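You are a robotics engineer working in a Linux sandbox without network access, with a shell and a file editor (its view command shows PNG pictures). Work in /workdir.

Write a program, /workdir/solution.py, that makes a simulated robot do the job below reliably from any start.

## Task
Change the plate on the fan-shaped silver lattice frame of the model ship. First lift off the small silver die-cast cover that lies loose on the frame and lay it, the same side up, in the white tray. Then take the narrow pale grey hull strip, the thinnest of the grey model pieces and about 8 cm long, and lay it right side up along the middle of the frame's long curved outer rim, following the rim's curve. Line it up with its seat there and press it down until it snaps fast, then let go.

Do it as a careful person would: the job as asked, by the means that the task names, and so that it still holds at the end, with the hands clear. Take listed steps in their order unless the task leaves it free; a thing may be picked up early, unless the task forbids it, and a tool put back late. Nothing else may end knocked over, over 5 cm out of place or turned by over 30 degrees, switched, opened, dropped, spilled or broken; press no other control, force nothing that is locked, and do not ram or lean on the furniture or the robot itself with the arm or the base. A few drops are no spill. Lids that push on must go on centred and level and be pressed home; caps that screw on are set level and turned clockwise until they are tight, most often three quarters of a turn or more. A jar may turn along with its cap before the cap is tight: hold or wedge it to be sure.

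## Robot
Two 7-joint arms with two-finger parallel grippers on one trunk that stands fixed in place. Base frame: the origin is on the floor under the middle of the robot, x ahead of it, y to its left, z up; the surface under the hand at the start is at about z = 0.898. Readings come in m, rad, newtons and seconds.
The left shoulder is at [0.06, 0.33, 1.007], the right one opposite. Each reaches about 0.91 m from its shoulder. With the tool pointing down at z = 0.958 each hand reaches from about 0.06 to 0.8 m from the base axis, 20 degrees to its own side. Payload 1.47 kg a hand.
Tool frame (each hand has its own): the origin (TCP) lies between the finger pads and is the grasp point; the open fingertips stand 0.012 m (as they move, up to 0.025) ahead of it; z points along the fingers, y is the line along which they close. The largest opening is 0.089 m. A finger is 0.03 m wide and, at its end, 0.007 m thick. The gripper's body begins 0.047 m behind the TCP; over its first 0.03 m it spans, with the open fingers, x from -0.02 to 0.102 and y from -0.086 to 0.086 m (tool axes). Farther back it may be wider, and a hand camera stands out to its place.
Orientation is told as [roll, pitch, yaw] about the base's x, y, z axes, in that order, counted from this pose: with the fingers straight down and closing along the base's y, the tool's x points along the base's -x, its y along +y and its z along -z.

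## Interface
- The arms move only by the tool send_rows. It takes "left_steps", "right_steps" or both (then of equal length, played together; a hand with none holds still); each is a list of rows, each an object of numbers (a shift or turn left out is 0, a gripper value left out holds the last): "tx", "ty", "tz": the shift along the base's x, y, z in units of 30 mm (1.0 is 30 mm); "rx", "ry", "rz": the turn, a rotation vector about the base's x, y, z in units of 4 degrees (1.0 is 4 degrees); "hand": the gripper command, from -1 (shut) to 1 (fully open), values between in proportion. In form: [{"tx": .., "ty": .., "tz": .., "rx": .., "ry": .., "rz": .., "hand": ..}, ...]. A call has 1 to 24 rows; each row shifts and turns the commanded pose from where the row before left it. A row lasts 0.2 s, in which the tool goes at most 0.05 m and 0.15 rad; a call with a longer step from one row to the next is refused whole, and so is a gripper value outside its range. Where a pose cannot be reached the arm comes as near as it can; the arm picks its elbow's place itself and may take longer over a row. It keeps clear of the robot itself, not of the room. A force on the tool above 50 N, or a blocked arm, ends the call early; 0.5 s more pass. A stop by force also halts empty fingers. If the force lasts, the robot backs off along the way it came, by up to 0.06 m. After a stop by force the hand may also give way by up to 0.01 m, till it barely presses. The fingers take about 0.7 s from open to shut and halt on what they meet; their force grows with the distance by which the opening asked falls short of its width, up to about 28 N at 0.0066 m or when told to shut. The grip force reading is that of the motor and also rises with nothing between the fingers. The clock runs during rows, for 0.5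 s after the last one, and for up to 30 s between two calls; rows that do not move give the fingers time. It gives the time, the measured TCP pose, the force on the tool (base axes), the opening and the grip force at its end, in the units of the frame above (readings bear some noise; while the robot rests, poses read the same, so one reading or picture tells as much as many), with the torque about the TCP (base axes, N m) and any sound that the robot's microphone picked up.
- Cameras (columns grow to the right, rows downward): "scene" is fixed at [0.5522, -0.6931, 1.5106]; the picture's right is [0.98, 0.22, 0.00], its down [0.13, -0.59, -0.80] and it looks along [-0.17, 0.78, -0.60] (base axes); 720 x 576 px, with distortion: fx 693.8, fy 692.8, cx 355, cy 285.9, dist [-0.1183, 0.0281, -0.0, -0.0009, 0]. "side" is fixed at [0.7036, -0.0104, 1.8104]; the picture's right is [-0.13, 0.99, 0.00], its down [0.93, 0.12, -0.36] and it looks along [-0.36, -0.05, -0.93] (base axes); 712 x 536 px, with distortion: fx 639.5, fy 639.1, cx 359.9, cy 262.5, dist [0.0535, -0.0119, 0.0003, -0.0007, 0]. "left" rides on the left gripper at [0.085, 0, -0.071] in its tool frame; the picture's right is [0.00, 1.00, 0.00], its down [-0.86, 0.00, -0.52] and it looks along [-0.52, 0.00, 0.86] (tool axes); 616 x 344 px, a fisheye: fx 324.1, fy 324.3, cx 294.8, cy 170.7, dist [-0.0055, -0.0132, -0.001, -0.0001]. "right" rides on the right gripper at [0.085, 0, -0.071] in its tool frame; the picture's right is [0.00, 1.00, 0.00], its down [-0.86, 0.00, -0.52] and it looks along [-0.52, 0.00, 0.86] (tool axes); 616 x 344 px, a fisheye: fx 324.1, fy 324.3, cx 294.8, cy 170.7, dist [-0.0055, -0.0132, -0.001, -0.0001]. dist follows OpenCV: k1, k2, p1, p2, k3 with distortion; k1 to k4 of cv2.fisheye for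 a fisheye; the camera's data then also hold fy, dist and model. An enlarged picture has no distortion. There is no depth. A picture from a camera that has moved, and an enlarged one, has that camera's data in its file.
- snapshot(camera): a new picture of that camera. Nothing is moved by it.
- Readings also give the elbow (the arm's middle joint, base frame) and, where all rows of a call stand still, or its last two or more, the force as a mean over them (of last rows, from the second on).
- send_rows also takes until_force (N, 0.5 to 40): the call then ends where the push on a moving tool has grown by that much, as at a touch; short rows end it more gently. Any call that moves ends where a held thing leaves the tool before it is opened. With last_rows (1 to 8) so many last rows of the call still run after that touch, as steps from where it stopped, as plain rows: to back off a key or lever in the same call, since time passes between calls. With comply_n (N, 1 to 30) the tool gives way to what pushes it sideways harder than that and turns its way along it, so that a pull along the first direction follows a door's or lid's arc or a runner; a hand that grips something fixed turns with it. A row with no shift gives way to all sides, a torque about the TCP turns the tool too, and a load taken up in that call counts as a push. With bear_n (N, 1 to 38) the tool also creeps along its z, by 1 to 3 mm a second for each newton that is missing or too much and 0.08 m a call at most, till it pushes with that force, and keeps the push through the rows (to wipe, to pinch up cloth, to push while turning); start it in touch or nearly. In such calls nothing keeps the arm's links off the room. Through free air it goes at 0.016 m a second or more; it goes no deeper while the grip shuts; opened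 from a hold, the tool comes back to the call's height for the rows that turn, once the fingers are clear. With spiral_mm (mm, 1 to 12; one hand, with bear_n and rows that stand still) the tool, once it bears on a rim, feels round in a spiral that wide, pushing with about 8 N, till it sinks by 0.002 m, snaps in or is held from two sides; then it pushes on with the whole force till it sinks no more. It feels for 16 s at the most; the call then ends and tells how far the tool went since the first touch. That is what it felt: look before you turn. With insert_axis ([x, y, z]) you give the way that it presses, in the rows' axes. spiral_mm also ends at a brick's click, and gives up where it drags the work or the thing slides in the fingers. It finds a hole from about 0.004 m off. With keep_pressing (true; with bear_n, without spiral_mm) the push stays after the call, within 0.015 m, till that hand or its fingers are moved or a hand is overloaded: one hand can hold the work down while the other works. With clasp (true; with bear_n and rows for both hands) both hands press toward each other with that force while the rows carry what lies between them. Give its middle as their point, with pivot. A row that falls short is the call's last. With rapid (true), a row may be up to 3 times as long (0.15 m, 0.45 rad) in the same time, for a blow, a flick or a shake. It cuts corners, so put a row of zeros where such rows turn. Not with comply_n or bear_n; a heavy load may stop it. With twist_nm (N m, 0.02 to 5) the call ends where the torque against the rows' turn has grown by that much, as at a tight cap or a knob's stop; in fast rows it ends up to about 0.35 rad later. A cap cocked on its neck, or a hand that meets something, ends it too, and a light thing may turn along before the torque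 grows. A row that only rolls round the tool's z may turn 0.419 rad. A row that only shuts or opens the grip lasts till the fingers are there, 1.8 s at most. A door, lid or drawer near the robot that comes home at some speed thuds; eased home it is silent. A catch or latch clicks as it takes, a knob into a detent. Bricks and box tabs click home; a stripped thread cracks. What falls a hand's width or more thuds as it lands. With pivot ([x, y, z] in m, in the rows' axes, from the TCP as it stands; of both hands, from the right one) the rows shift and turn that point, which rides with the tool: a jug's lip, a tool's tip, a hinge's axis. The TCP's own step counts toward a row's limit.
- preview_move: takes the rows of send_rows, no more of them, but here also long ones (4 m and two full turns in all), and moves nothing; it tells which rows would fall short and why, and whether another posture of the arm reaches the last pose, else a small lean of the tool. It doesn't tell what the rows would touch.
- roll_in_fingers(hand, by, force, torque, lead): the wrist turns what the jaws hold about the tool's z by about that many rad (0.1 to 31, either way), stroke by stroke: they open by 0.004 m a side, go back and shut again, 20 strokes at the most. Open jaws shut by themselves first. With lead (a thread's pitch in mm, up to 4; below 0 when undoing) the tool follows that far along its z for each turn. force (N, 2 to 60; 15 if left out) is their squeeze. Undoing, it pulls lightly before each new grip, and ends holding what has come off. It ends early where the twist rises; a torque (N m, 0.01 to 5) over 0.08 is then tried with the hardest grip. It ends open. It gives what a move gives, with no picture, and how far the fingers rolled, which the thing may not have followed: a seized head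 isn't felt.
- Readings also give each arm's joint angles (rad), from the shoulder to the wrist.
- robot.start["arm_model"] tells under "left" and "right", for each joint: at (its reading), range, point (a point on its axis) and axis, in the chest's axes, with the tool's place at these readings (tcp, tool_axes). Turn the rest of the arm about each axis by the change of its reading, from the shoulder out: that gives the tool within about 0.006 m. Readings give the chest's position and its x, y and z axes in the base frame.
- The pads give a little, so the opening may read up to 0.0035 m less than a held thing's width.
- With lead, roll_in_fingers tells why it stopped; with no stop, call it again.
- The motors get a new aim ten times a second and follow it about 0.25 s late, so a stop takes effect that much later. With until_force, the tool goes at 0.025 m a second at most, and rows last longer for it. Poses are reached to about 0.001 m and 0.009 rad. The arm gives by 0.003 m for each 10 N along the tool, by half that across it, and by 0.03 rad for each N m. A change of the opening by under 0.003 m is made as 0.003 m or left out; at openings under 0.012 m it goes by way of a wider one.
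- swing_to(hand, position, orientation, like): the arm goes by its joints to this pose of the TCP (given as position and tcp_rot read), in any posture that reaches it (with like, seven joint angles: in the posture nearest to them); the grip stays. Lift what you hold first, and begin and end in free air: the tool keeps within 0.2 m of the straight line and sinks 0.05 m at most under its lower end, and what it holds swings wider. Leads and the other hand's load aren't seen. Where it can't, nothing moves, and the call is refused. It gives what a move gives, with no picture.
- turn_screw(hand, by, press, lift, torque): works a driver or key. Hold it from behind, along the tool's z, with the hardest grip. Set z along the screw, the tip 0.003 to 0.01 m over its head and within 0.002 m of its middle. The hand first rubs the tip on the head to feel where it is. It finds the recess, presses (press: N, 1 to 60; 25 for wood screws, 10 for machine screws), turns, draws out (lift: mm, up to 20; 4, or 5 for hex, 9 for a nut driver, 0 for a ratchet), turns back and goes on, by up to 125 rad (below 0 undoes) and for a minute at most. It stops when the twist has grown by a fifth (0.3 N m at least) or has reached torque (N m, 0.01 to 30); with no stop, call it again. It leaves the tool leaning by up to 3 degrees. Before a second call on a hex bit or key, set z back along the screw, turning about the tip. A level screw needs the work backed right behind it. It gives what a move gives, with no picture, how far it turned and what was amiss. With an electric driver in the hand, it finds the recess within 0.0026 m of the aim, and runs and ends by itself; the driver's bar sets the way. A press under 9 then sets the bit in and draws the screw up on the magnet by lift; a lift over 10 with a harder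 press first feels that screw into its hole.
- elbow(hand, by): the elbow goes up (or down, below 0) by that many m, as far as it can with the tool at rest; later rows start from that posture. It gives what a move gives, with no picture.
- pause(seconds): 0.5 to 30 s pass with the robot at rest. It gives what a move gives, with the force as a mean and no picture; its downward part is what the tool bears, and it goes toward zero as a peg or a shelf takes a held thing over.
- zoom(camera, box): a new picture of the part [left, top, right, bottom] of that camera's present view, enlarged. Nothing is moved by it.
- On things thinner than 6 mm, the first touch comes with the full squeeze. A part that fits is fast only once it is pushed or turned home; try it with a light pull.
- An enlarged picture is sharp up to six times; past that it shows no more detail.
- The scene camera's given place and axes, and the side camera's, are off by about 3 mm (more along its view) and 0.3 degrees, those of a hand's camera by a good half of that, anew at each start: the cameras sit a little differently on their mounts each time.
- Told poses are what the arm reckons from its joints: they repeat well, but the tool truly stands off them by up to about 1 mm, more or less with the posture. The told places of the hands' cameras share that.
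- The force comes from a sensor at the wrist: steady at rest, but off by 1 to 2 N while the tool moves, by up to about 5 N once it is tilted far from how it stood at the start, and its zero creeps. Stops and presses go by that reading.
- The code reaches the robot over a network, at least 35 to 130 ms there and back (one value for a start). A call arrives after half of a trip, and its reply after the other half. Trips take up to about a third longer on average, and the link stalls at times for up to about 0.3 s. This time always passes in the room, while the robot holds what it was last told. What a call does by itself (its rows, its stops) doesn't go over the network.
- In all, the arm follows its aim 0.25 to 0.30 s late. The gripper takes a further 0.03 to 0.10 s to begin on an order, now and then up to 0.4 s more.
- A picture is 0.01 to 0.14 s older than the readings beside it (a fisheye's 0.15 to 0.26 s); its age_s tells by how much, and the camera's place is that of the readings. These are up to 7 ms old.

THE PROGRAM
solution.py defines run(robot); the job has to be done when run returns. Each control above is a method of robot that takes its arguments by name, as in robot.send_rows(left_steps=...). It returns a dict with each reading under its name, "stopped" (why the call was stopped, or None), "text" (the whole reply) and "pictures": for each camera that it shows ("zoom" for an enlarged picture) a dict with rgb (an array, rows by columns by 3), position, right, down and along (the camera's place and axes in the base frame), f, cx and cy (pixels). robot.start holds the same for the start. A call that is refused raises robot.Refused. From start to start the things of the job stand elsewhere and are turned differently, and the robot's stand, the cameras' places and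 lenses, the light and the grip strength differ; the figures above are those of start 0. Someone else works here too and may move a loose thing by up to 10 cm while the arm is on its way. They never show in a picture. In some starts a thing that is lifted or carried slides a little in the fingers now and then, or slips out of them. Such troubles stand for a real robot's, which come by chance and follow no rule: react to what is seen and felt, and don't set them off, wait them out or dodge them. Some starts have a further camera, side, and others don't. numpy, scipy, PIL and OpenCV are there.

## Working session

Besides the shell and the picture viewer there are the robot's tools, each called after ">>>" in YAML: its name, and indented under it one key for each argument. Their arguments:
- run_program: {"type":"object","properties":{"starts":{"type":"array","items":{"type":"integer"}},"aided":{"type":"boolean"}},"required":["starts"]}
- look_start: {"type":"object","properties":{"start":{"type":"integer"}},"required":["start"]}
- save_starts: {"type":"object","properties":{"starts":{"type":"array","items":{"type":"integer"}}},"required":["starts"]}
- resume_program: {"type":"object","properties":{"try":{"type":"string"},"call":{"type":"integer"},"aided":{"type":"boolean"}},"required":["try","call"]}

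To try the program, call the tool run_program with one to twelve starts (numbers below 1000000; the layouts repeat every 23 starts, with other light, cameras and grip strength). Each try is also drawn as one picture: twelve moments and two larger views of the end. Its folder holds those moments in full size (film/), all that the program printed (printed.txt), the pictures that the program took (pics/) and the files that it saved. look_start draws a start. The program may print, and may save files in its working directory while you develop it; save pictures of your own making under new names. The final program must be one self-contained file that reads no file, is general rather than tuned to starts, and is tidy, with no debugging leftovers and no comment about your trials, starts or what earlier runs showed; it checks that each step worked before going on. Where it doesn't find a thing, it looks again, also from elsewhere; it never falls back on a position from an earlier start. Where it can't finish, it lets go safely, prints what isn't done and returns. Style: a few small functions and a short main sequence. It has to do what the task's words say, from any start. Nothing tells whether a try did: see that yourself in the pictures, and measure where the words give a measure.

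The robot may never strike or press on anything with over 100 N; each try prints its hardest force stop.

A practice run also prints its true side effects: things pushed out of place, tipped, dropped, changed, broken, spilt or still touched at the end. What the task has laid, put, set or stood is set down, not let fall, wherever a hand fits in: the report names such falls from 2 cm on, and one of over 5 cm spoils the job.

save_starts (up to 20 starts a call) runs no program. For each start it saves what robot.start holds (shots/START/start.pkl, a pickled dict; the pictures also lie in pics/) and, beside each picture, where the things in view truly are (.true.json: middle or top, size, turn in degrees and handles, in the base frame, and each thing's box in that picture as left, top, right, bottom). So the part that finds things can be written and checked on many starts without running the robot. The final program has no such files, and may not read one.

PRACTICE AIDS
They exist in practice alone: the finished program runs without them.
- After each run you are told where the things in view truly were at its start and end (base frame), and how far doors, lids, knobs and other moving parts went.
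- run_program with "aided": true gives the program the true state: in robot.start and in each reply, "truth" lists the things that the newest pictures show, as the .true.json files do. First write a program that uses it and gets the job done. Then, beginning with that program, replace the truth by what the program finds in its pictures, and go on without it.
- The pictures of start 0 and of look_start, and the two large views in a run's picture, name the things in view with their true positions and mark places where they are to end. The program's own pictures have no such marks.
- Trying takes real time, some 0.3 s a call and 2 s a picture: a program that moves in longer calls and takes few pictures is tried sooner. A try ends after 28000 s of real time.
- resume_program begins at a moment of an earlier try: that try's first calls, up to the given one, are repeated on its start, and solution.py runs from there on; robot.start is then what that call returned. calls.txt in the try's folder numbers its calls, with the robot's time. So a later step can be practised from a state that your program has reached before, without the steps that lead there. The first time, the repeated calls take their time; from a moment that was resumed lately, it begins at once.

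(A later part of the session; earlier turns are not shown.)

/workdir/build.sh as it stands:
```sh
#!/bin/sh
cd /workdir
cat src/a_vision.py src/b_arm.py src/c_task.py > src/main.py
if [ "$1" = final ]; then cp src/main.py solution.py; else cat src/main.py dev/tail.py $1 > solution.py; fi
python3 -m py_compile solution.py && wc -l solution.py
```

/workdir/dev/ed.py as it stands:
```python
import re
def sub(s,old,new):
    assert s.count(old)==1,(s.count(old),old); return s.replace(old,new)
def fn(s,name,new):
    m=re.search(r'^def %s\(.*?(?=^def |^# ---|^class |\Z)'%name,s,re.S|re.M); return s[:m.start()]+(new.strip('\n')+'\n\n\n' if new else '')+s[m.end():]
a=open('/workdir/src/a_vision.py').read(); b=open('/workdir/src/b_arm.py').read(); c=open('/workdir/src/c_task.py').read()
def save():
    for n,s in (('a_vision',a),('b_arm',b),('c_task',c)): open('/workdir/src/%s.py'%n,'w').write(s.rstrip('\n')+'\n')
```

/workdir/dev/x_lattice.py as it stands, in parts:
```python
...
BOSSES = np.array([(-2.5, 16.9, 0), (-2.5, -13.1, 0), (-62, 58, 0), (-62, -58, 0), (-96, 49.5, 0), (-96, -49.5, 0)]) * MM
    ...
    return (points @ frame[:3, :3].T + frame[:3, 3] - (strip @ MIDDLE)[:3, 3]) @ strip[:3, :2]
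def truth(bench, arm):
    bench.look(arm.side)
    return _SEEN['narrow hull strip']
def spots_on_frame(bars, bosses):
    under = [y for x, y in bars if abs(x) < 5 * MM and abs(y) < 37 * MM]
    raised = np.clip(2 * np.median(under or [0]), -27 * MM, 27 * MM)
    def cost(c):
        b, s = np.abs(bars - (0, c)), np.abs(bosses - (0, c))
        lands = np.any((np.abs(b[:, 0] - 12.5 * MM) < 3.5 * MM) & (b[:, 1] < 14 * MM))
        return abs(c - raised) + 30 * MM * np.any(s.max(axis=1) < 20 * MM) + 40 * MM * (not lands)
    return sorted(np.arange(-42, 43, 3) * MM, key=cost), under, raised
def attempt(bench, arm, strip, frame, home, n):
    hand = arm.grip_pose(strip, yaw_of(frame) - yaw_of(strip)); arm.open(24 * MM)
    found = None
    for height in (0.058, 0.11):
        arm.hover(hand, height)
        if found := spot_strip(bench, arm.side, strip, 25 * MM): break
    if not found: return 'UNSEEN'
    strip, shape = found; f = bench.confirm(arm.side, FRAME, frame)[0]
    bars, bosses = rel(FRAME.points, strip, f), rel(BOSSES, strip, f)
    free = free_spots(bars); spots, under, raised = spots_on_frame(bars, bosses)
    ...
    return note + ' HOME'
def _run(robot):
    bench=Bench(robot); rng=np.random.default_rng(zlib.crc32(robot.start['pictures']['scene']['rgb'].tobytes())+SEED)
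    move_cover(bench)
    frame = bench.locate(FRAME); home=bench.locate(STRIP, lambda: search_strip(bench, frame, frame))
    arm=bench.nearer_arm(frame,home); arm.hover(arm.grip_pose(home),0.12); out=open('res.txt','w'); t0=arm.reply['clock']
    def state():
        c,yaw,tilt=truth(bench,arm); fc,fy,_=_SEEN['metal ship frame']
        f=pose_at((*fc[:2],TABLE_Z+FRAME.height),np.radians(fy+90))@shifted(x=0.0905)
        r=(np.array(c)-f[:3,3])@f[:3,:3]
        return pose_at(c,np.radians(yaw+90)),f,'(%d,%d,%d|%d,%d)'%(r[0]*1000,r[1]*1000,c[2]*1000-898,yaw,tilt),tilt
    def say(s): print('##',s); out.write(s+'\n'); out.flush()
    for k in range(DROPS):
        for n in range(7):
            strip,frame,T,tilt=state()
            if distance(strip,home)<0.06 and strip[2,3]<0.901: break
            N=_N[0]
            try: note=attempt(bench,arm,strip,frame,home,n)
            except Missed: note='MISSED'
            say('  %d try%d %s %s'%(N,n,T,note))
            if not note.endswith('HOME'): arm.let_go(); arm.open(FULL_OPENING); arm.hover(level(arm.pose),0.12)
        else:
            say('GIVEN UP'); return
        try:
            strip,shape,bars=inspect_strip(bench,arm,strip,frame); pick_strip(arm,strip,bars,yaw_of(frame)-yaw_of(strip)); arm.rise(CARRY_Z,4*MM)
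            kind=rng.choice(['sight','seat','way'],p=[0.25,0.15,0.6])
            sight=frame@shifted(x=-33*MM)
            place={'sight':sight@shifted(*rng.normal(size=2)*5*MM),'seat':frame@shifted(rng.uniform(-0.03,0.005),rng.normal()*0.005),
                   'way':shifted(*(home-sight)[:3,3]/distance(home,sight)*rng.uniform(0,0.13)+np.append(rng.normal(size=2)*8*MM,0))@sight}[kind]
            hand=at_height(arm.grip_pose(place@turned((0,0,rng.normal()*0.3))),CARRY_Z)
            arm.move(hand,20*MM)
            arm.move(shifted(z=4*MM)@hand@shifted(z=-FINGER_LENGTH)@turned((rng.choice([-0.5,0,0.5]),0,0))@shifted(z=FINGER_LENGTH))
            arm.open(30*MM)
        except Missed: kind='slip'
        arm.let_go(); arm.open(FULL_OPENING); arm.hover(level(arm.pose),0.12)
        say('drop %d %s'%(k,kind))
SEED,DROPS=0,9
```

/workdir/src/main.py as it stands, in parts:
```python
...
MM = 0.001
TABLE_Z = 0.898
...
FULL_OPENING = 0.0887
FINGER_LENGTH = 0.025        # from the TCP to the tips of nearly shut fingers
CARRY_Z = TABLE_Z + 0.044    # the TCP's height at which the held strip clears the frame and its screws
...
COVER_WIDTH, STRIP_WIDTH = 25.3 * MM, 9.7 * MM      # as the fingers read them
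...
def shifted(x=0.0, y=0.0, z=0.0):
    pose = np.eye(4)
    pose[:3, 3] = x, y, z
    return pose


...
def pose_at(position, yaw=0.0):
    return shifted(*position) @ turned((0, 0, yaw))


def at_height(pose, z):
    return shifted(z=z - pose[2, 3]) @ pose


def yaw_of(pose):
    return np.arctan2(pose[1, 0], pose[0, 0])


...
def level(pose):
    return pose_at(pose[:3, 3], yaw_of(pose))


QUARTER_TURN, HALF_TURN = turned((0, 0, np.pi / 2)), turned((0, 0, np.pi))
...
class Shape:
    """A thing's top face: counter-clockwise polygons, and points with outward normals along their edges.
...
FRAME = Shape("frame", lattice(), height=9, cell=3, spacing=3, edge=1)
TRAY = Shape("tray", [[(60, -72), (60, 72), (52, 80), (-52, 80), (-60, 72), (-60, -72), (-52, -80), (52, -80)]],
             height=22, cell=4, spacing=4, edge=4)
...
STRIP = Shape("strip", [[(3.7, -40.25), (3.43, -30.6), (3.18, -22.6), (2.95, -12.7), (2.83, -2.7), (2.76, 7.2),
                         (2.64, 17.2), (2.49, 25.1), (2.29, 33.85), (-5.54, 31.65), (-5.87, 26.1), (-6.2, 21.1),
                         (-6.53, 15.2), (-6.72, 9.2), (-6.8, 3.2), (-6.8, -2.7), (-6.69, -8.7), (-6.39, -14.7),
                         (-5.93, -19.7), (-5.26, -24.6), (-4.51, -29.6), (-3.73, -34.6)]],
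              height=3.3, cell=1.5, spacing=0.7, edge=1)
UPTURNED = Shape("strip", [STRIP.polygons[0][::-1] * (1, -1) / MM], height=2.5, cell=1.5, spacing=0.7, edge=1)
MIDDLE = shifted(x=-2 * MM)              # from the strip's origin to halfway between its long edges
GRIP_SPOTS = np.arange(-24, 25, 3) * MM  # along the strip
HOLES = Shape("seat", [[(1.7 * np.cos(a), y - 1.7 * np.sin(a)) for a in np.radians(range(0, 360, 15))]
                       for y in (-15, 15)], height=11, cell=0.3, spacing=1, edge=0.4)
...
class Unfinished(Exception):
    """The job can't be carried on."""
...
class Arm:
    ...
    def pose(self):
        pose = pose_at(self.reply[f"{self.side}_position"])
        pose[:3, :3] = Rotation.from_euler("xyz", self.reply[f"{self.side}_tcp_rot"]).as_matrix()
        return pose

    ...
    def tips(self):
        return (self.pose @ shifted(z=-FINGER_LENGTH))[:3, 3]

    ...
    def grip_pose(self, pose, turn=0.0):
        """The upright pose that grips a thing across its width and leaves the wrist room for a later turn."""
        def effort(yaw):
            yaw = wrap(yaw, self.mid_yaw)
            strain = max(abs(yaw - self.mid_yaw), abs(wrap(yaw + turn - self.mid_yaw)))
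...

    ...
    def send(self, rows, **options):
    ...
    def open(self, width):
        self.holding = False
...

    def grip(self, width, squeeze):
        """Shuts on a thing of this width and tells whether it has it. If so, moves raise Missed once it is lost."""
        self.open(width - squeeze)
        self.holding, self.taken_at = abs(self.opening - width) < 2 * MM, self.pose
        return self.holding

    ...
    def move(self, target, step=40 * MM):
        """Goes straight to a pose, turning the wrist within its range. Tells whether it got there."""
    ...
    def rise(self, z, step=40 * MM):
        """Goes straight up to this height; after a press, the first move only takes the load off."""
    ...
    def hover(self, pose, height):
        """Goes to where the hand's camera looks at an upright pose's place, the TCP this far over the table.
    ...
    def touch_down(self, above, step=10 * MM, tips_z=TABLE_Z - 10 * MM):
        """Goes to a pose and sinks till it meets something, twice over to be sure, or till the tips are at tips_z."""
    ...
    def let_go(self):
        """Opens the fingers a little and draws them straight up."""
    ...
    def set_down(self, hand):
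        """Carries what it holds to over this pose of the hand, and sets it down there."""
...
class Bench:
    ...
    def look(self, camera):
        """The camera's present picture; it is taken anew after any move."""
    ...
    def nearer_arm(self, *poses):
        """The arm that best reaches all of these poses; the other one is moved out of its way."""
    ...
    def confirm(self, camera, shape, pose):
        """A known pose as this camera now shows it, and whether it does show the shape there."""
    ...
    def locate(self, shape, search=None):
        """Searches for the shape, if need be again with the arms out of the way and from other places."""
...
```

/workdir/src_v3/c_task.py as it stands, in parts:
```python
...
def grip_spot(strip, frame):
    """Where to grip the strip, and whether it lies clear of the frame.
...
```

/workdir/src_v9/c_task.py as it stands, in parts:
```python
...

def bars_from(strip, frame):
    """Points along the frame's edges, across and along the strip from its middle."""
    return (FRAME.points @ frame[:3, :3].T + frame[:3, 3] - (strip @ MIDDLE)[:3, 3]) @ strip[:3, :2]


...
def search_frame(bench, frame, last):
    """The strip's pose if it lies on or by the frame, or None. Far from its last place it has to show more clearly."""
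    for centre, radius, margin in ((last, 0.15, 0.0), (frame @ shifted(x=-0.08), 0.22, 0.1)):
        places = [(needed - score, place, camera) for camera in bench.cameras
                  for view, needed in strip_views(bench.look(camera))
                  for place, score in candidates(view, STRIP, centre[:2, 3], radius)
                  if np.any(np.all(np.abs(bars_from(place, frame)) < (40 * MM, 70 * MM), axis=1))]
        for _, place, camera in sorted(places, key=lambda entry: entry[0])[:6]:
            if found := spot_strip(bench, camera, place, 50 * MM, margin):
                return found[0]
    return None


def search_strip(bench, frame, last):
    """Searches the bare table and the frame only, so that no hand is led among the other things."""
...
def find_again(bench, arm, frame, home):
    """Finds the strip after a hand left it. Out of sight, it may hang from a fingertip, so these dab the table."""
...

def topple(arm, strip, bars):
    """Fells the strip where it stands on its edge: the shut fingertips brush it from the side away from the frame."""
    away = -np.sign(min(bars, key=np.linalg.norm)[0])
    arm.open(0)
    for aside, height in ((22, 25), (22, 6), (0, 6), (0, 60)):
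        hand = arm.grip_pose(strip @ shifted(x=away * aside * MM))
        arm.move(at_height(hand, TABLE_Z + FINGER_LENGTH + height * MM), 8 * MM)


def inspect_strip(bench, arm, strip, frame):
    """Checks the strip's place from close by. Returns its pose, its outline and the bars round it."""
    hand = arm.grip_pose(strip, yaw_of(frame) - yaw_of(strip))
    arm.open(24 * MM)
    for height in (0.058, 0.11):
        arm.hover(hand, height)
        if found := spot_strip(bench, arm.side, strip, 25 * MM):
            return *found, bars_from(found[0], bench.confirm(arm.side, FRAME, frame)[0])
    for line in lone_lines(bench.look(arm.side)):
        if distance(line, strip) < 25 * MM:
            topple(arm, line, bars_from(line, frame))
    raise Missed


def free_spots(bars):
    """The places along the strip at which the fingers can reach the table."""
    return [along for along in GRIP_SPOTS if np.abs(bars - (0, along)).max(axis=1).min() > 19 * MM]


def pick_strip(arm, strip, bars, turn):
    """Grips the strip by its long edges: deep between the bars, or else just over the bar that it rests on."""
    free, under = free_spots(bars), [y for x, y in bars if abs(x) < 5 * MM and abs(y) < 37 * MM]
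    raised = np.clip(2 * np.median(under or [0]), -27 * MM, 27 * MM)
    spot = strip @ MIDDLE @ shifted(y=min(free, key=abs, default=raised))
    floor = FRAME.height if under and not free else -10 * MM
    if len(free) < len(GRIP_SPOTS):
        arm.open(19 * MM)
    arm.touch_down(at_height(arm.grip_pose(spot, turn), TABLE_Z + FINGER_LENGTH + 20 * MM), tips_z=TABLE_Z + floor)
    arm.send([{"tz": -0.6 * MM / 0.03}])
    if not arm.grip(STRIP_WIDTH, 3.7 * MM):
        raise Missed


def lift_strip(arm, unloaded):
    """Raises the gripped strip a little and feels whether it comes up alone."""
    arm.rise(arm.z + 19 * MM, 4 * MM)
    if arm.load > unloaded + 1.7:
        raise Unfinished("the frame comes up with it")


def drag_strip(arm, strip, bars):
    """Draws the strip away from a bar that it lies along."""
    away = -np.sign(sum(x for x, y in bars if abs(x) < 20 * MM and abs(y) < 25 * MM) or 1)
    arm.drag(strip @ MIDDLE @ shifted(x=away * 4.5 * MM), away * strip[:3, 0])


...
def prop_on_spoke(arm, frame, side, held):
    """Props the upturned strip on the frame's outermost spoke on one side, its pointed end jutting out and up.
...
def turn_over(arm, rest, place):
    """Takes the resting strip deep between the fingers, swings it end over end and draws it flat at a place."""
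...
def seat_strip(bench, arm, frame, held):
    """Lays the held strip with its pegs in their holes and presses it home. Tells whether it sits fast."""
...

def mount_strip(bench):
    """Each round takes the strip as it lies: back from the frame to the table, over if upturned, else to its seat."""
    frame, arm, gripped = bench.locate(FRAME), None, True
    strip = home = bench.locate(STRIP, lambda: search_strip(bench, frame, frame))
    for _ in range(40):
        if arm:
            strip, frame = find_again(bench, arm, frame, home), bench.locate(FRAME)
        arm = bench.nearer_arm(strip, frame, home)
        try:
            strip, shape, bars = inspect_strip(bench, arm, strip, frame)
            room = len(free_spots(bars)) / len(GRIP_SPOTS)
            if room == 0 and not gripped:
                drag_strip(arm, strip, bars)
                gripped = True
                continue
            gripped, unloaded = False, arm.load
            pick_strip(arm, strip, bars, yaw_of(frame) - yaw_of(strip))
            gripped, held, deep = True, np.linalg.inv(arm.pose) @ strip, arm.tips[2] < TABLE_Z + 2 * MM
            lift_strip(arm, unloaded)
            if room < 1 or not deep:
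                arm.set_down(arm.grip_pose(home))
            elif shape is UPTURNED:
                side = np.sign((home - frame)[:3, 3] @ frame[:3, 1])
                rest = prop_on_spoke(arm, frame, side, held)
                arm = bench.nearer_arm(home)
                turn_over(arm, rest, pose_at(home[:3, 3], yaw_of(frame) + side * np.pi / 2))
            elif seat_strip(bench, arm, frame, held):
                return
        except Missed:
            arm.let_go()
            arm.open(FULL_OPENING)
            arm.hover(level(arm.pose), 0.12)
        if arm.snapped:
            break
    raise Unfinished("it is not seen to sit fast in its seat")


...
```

```bash
cd /workdir; python3 - <<'E'
exec(open('dev/ed.py').read())
a=sub(a,'''GRIP_SPOTS = np.arange(-24, 25, 3) * MM  # along the strip
''','')
a=sub(a,'''TRAY = Shape("tray"''','''BOSSES = np.array([(x, side * y, 0) for x, y in ((-2.5, 15), (-62, 58), (-96, 49.5)) for side in (1, -1)]) * MM
TRAY = Shape("tray"''')
b=sub(b,"self.holding, self.taken_at = abs(self.opening - width) < 2 * MM, self.pose","self.holding, self.taken_at = -3.3 * MM < self.opening - width < 2 * MM, self.pose")
c=fn(c,'bars_from','''def seen_from(strip, frame, points=FRAME.points):
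    """Points of the frame (by default, along its bars' edges), across and along the strip from its middle."""
    return (points @ frame[:3, :3].T + frame[:3, 3] - (strip @ MIDDLE)[:3, 3]) @ strip[:3, :2]


def toward_frame(strip, frame):
    """The way across the strip, 1 or -1, in which the nearest bar lies."""
    return np.sign(min(seen_from(strip, frame), key=np.linalg.norm)[0])
''')
c=c.replace('bars_from(place, frame)','seen_from(place, frame)')
c=sub(c,'''def topple(arm, strip, bars):''','def topple(arm, strip, frame):')
c=sub(c,'''    away = -np.sign(min(bars, key=np.linalg.norm)[0])
''','')
c=sub(c,"strip @ shifted(x=away * aside * MM))","strip @ shifted(x=-toward_frame(strip, frame) * aside * MM))")
c=sub(c,"Returns its pose, its outline and the bars round it.","Returns its pose, its outline and the frame's pose.")
c=sub(c,"return *found, bars_from(found[0], bench.confirm(arm.side, FRAME, frame)[0])","return *found, bench.confirm(arm.side, FRAME, frame)[0]")
c=sub(c,"topple(arm, line, bars_from(line, frame))","topple(arm, line, frame)")
c=fn(c,'free_spots','''def supports(strip, frame):
    """The places along the strip at which it rests on the frame."""
    return [along for across, along in seen_from(strip, frame) if abs(across) < 3 * MM and abs(along) < 37 * MM]


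def is_clear(points, along):
    """Whether the fingers get past these points at a place along the strip."""
    return np.abs(points - (0, along)).max(axis=1).min() > 19.5 * MM


def grip_spots(strip, frame):
    """Places along the strip to grip it at, the best first.

    Best is where the fingers reach the table; next, where they stand on plain bars beside its raised part.
    """
    bars, bosses, under = seen_from(strip, frame), seen_from(strip, frame, BOSSES), supports(strip, frame)
    raised = np.clip(2 * np.median(under or [0]), -27 * MM, 27 * MM)

    def cost(along):
        if abs(along) < 25 * MM and is_clear(bars, along):
            return abs(along) - 1
        on_bar = np.all(np.abs(np.abs(bars - (0, along)) - (12.5 * MM, 0)) < (3.5 * MM, 14 * MM), axis=1).any()
        return abs(along - raised) + 30 * MM * (not is_clear(bosses, along)) + 40 * MM * bool(under and not on_bar)

    return sorted(np.arange(-42, 43, 3) * MM, key=cost)
''')
c=fn(c,'pick_strip','''def pick_strip(arm, strip, frame, along):
    """Grips the strip by its long edges and raises it a little. Tells whether it is held level and by its middle."""
    unloaded, hand = arm.load, arm.grip_pose(strip @ MIDDLE @ shifted(y=along), yaw_of(frame) - yaw_of(strip))
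    arm.open(19 * MM)
    arm.touch_down(at_height(hand, TABLE_Z + FINGER_LENGTH + 20 * MM))
    arm.send([{"tz": -0.6 * MM / 0.03}])
    if not arm.grip(STRIP_WIDTH, 3.7 * MM):
        raise Missed
    deep = arm.tips[2] < TABLE_Z + 2 * MM and arm.opening > STRIP_WIDTH - 2 * MM
    arm.rise(arm.z + 19 * MM, 4 * MM)
    if arm.load > unloaded + 1.7:       # the frame comes up with it
        arm.set_down(arm.taken_at)
        raise Missed
    return deep and along == 0 and not supports(strip, frame)
''')
c=fn(c,'lift_strip','')
c=fn(c,'drag_strip','''def make_room(arm, strip, frame):
    """Slides the frame, held by its middle spoke, a finger's breadth away from the strip that lies beside it."""
    hand = arm.grip_pose(frame @ shifted(x=-82 * MM) @ QUARTER_TURN)
    arm.open(19 * MM)
    arm.touch_down(at_height(hand, TABLE_Z + FINGER_LENGTH + 30 * MM), 20 * MM, TABLE_Z + 3 * MM)
    if arm.grip(7.5 * MM, 3.7 * MM):
        arm.move(shifted(*toward_frame(strip, frame) * 18 * MM * strip[:3, 0]) @ arm.pose, 3 * MM)
    arm.let_go()
''')
c=fn(c,'mount_strip','''def mount_strip(bench):
    """Each round takes the strip as it lies: back from the frame to the table, over if upturned, else to its seat."""
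    frame, arm, misses, slides = bench.locate(FRAME), None, 0, 0
    strip = home = bench.locate(STRIP, lambda: search_strip(bench, frame, frame))
    for _ in range(40):
        if arm:
            strip, frame = find_again(bench, arm, frame, home), bench.locate(FRAME)
        arm = bench.nearer_arm(strip, frame, home)
        try:
            strip, shape, beside = inspect_strip(bench, arm, strip, frame)
            along = grip_spots(strip, beside)[4 * misses % 12]
            if misses and slides < 2 and not (supports(strip, beside) or is_clear(seen_from(strip, beside), along)):
                misses, slides = 0, slides + 1
                make_room(arm, strip, beside)
                continue
            misses += 1
            square = pick_strip(arm, strip, beside, along)
            misses, held = 0, np.linalg.inv(arm.taken_at) @ strip
            if not square:
                arm.set_down(arm.grip_pose(home))
            elif shape is UPTURNED:
                side = np.sign((home - frame)[:3, 3] @ frame[:3, 1])
                rest = prop_on_spoke(arm, frame, side, held)
                arm = bench.nearer_arm(home)
                turn_over(arm, rest, pose_at(home[:3, 3], yaw_of(frame) + side * np.pi / 2))
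            elif seat_strip(bench, arm, frame, held):
                return
        except Missed:
            arm.let_go()
            arm.open(FULL_OPENING)
            arm.hover(level(arm.pose), 0.12)
        if arm.snapped:
            break
    raise Unfinished("it is not seen to sit fast in its seat")
''')
save()
E
grep -n "bars_from\|GRIP_SPOTS\|free_spots" src/*_*.py; grep -n "open(19\|open(24" src/c_task.py
```

```text
146:    arm.open(24 * MM)
165:    arm.open(24 * MM)
206:    arm.open(19 * MM)
222:    arm.open(19 * MM)
311:    arm.open(24 * MM)
```

```bash
cd /workdir; python3 - <<'E'
exec(open('dev/ed.py').read())
c=sub(c,'''def grip_spots(strip, frame):
    """Places along the strip to grip it at, the best first.

    Best is where the fingers reach the table; next, where they stand on plain bars beside its raised part.
''','''def grip_spot(strip, frame, misses):
    """Where along the strip to grip it, or None if it lies on the table and a bar has kept the fingers from it.

    Best is where they reach the table; next, where they stand on plain bars beside its raised part.
''')
c=sub(c,'''    bars, bosses, under = seen_from(strip, frame), seen_from(strip, frame, BOSSES), supports(strip, frame)
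    raised =''','''    bars, bosses, under = seen_from(strip, frame), seen_from(strip, frame, BOSSES), supports(strip, frame)
    if free := [along for along in np.arange(-24, 25, 3) * MM if is_clear(bars, along)]:
        return min(free, key=abs)
    if not under:
        return None if misses else 0
    raised =''')
c=sub(c,"np.median(under or [0])","np.median(under)")
c=sub(c,'''        if abs(along) < 25 * MM and is_clear(bars, along):
            return abs(along) - 1
''','')
c=sub(c,"40 * MM * bool(under and not on_bar)","40 * MM * (not on_bar)")
c=sub(c,"key=cost)\n","key=cost)[4 * misses % 12]\n")
c=sub(c,'''            along = grip_spots(strip, beside)[4 * misses % 12]
            if misses and slides < 2 and not (supports(strip, beside) or is_clear(seen_from(strip, beside), along)):
''','''            if (along := grip_spot(strip, beside, misses if slides < 2 else 0)) is None:
''')
save()
s=open('dev/x_lattice.py').read()
i,j=s.index('BOSSES = '),s.index('def _run')
s=s[:i]+'''def truth(bench, arm):
    bench.look(arm.side)
    return _SEEN['narrow hull strip']
def attempt(bench, arm, strip, frame, home, n):
    note=''
    try:
        strip, shape, beside = inspect_strip(bench, arm, strip, frame)
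        under=supports(strip,beside); along=grip_spot(strip,beside,n)
        if along is None:
            make_room(arm,strip,beside); return 'ROOM'
        note='under %s c %d'%('%d..%d' % (min(under) * 1000, max(under) * 1000) if under else '-',along*1000)
        arm.taken_at=None
        try: pick_strip(arm,strip,beside,along)
        finally:
            if arm.taken_at is not None: note+=' z%.1f op%.1f'%((arm.taken_at[2,3]-TABLE_Z-FINGER_LENGTH)*1000,arm.opening*1000)
        note+=' up'
        arm.set_down(arm.grip_pose(home))
    except Missed: return note+' MISSED'
    return note+' HOME'
'''+s[j:]
s=s.replace("strip,shape,bars=inspect_strip(bench,arm,strip,frame); pick_strip(arm,strip,bars,yaw_of(frame)-yaw_of(strip)); arm.rise(CARRY_Z,4*MM)","strip,shape,beside=inspect_strip(bench,arm,strip,frame); pick_strip(arm,strip,beside,0); arm.rise(CARRY_Z,4*MM)")
s=s.replace("kind=rng.choice(['sight','seat','way'],p=[0.25,0.15,0.6])","kind=rng.choice(['sight','seat','way','out'],p=[0.1,0.4,0.2,0.3])")
s=s.replace("place={'sight'","place={'out':frame@shifted(rng.uniform(0.005,0.016),rng.normal()*0.005),'sight'")
s=s.replace("rng.normal()*0.3))","rng.normal()*(0.3 if kind=='way' else 0.08)))")
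s=s.replace("rng.uniform(-0.03,0.005)","rng.uniform(-0.02,0.005)")
s=s.replace("say('  %d try%d %s %s'%(N,n,T,note))","say('  %d try%d %s %s%s'%(N,n,T,note,' frame %s'%(state()[1][:2,3]*1000).round() if note=='ROOM' else ''))")
s=s.replace("SEED,DROPS=0,9","SEED,DROPS=1,8")
open('dev/x_lattice.py','w').write(s)
E
./build.sh dev/x_lattice.py
```

```text
1010 solution.py
```

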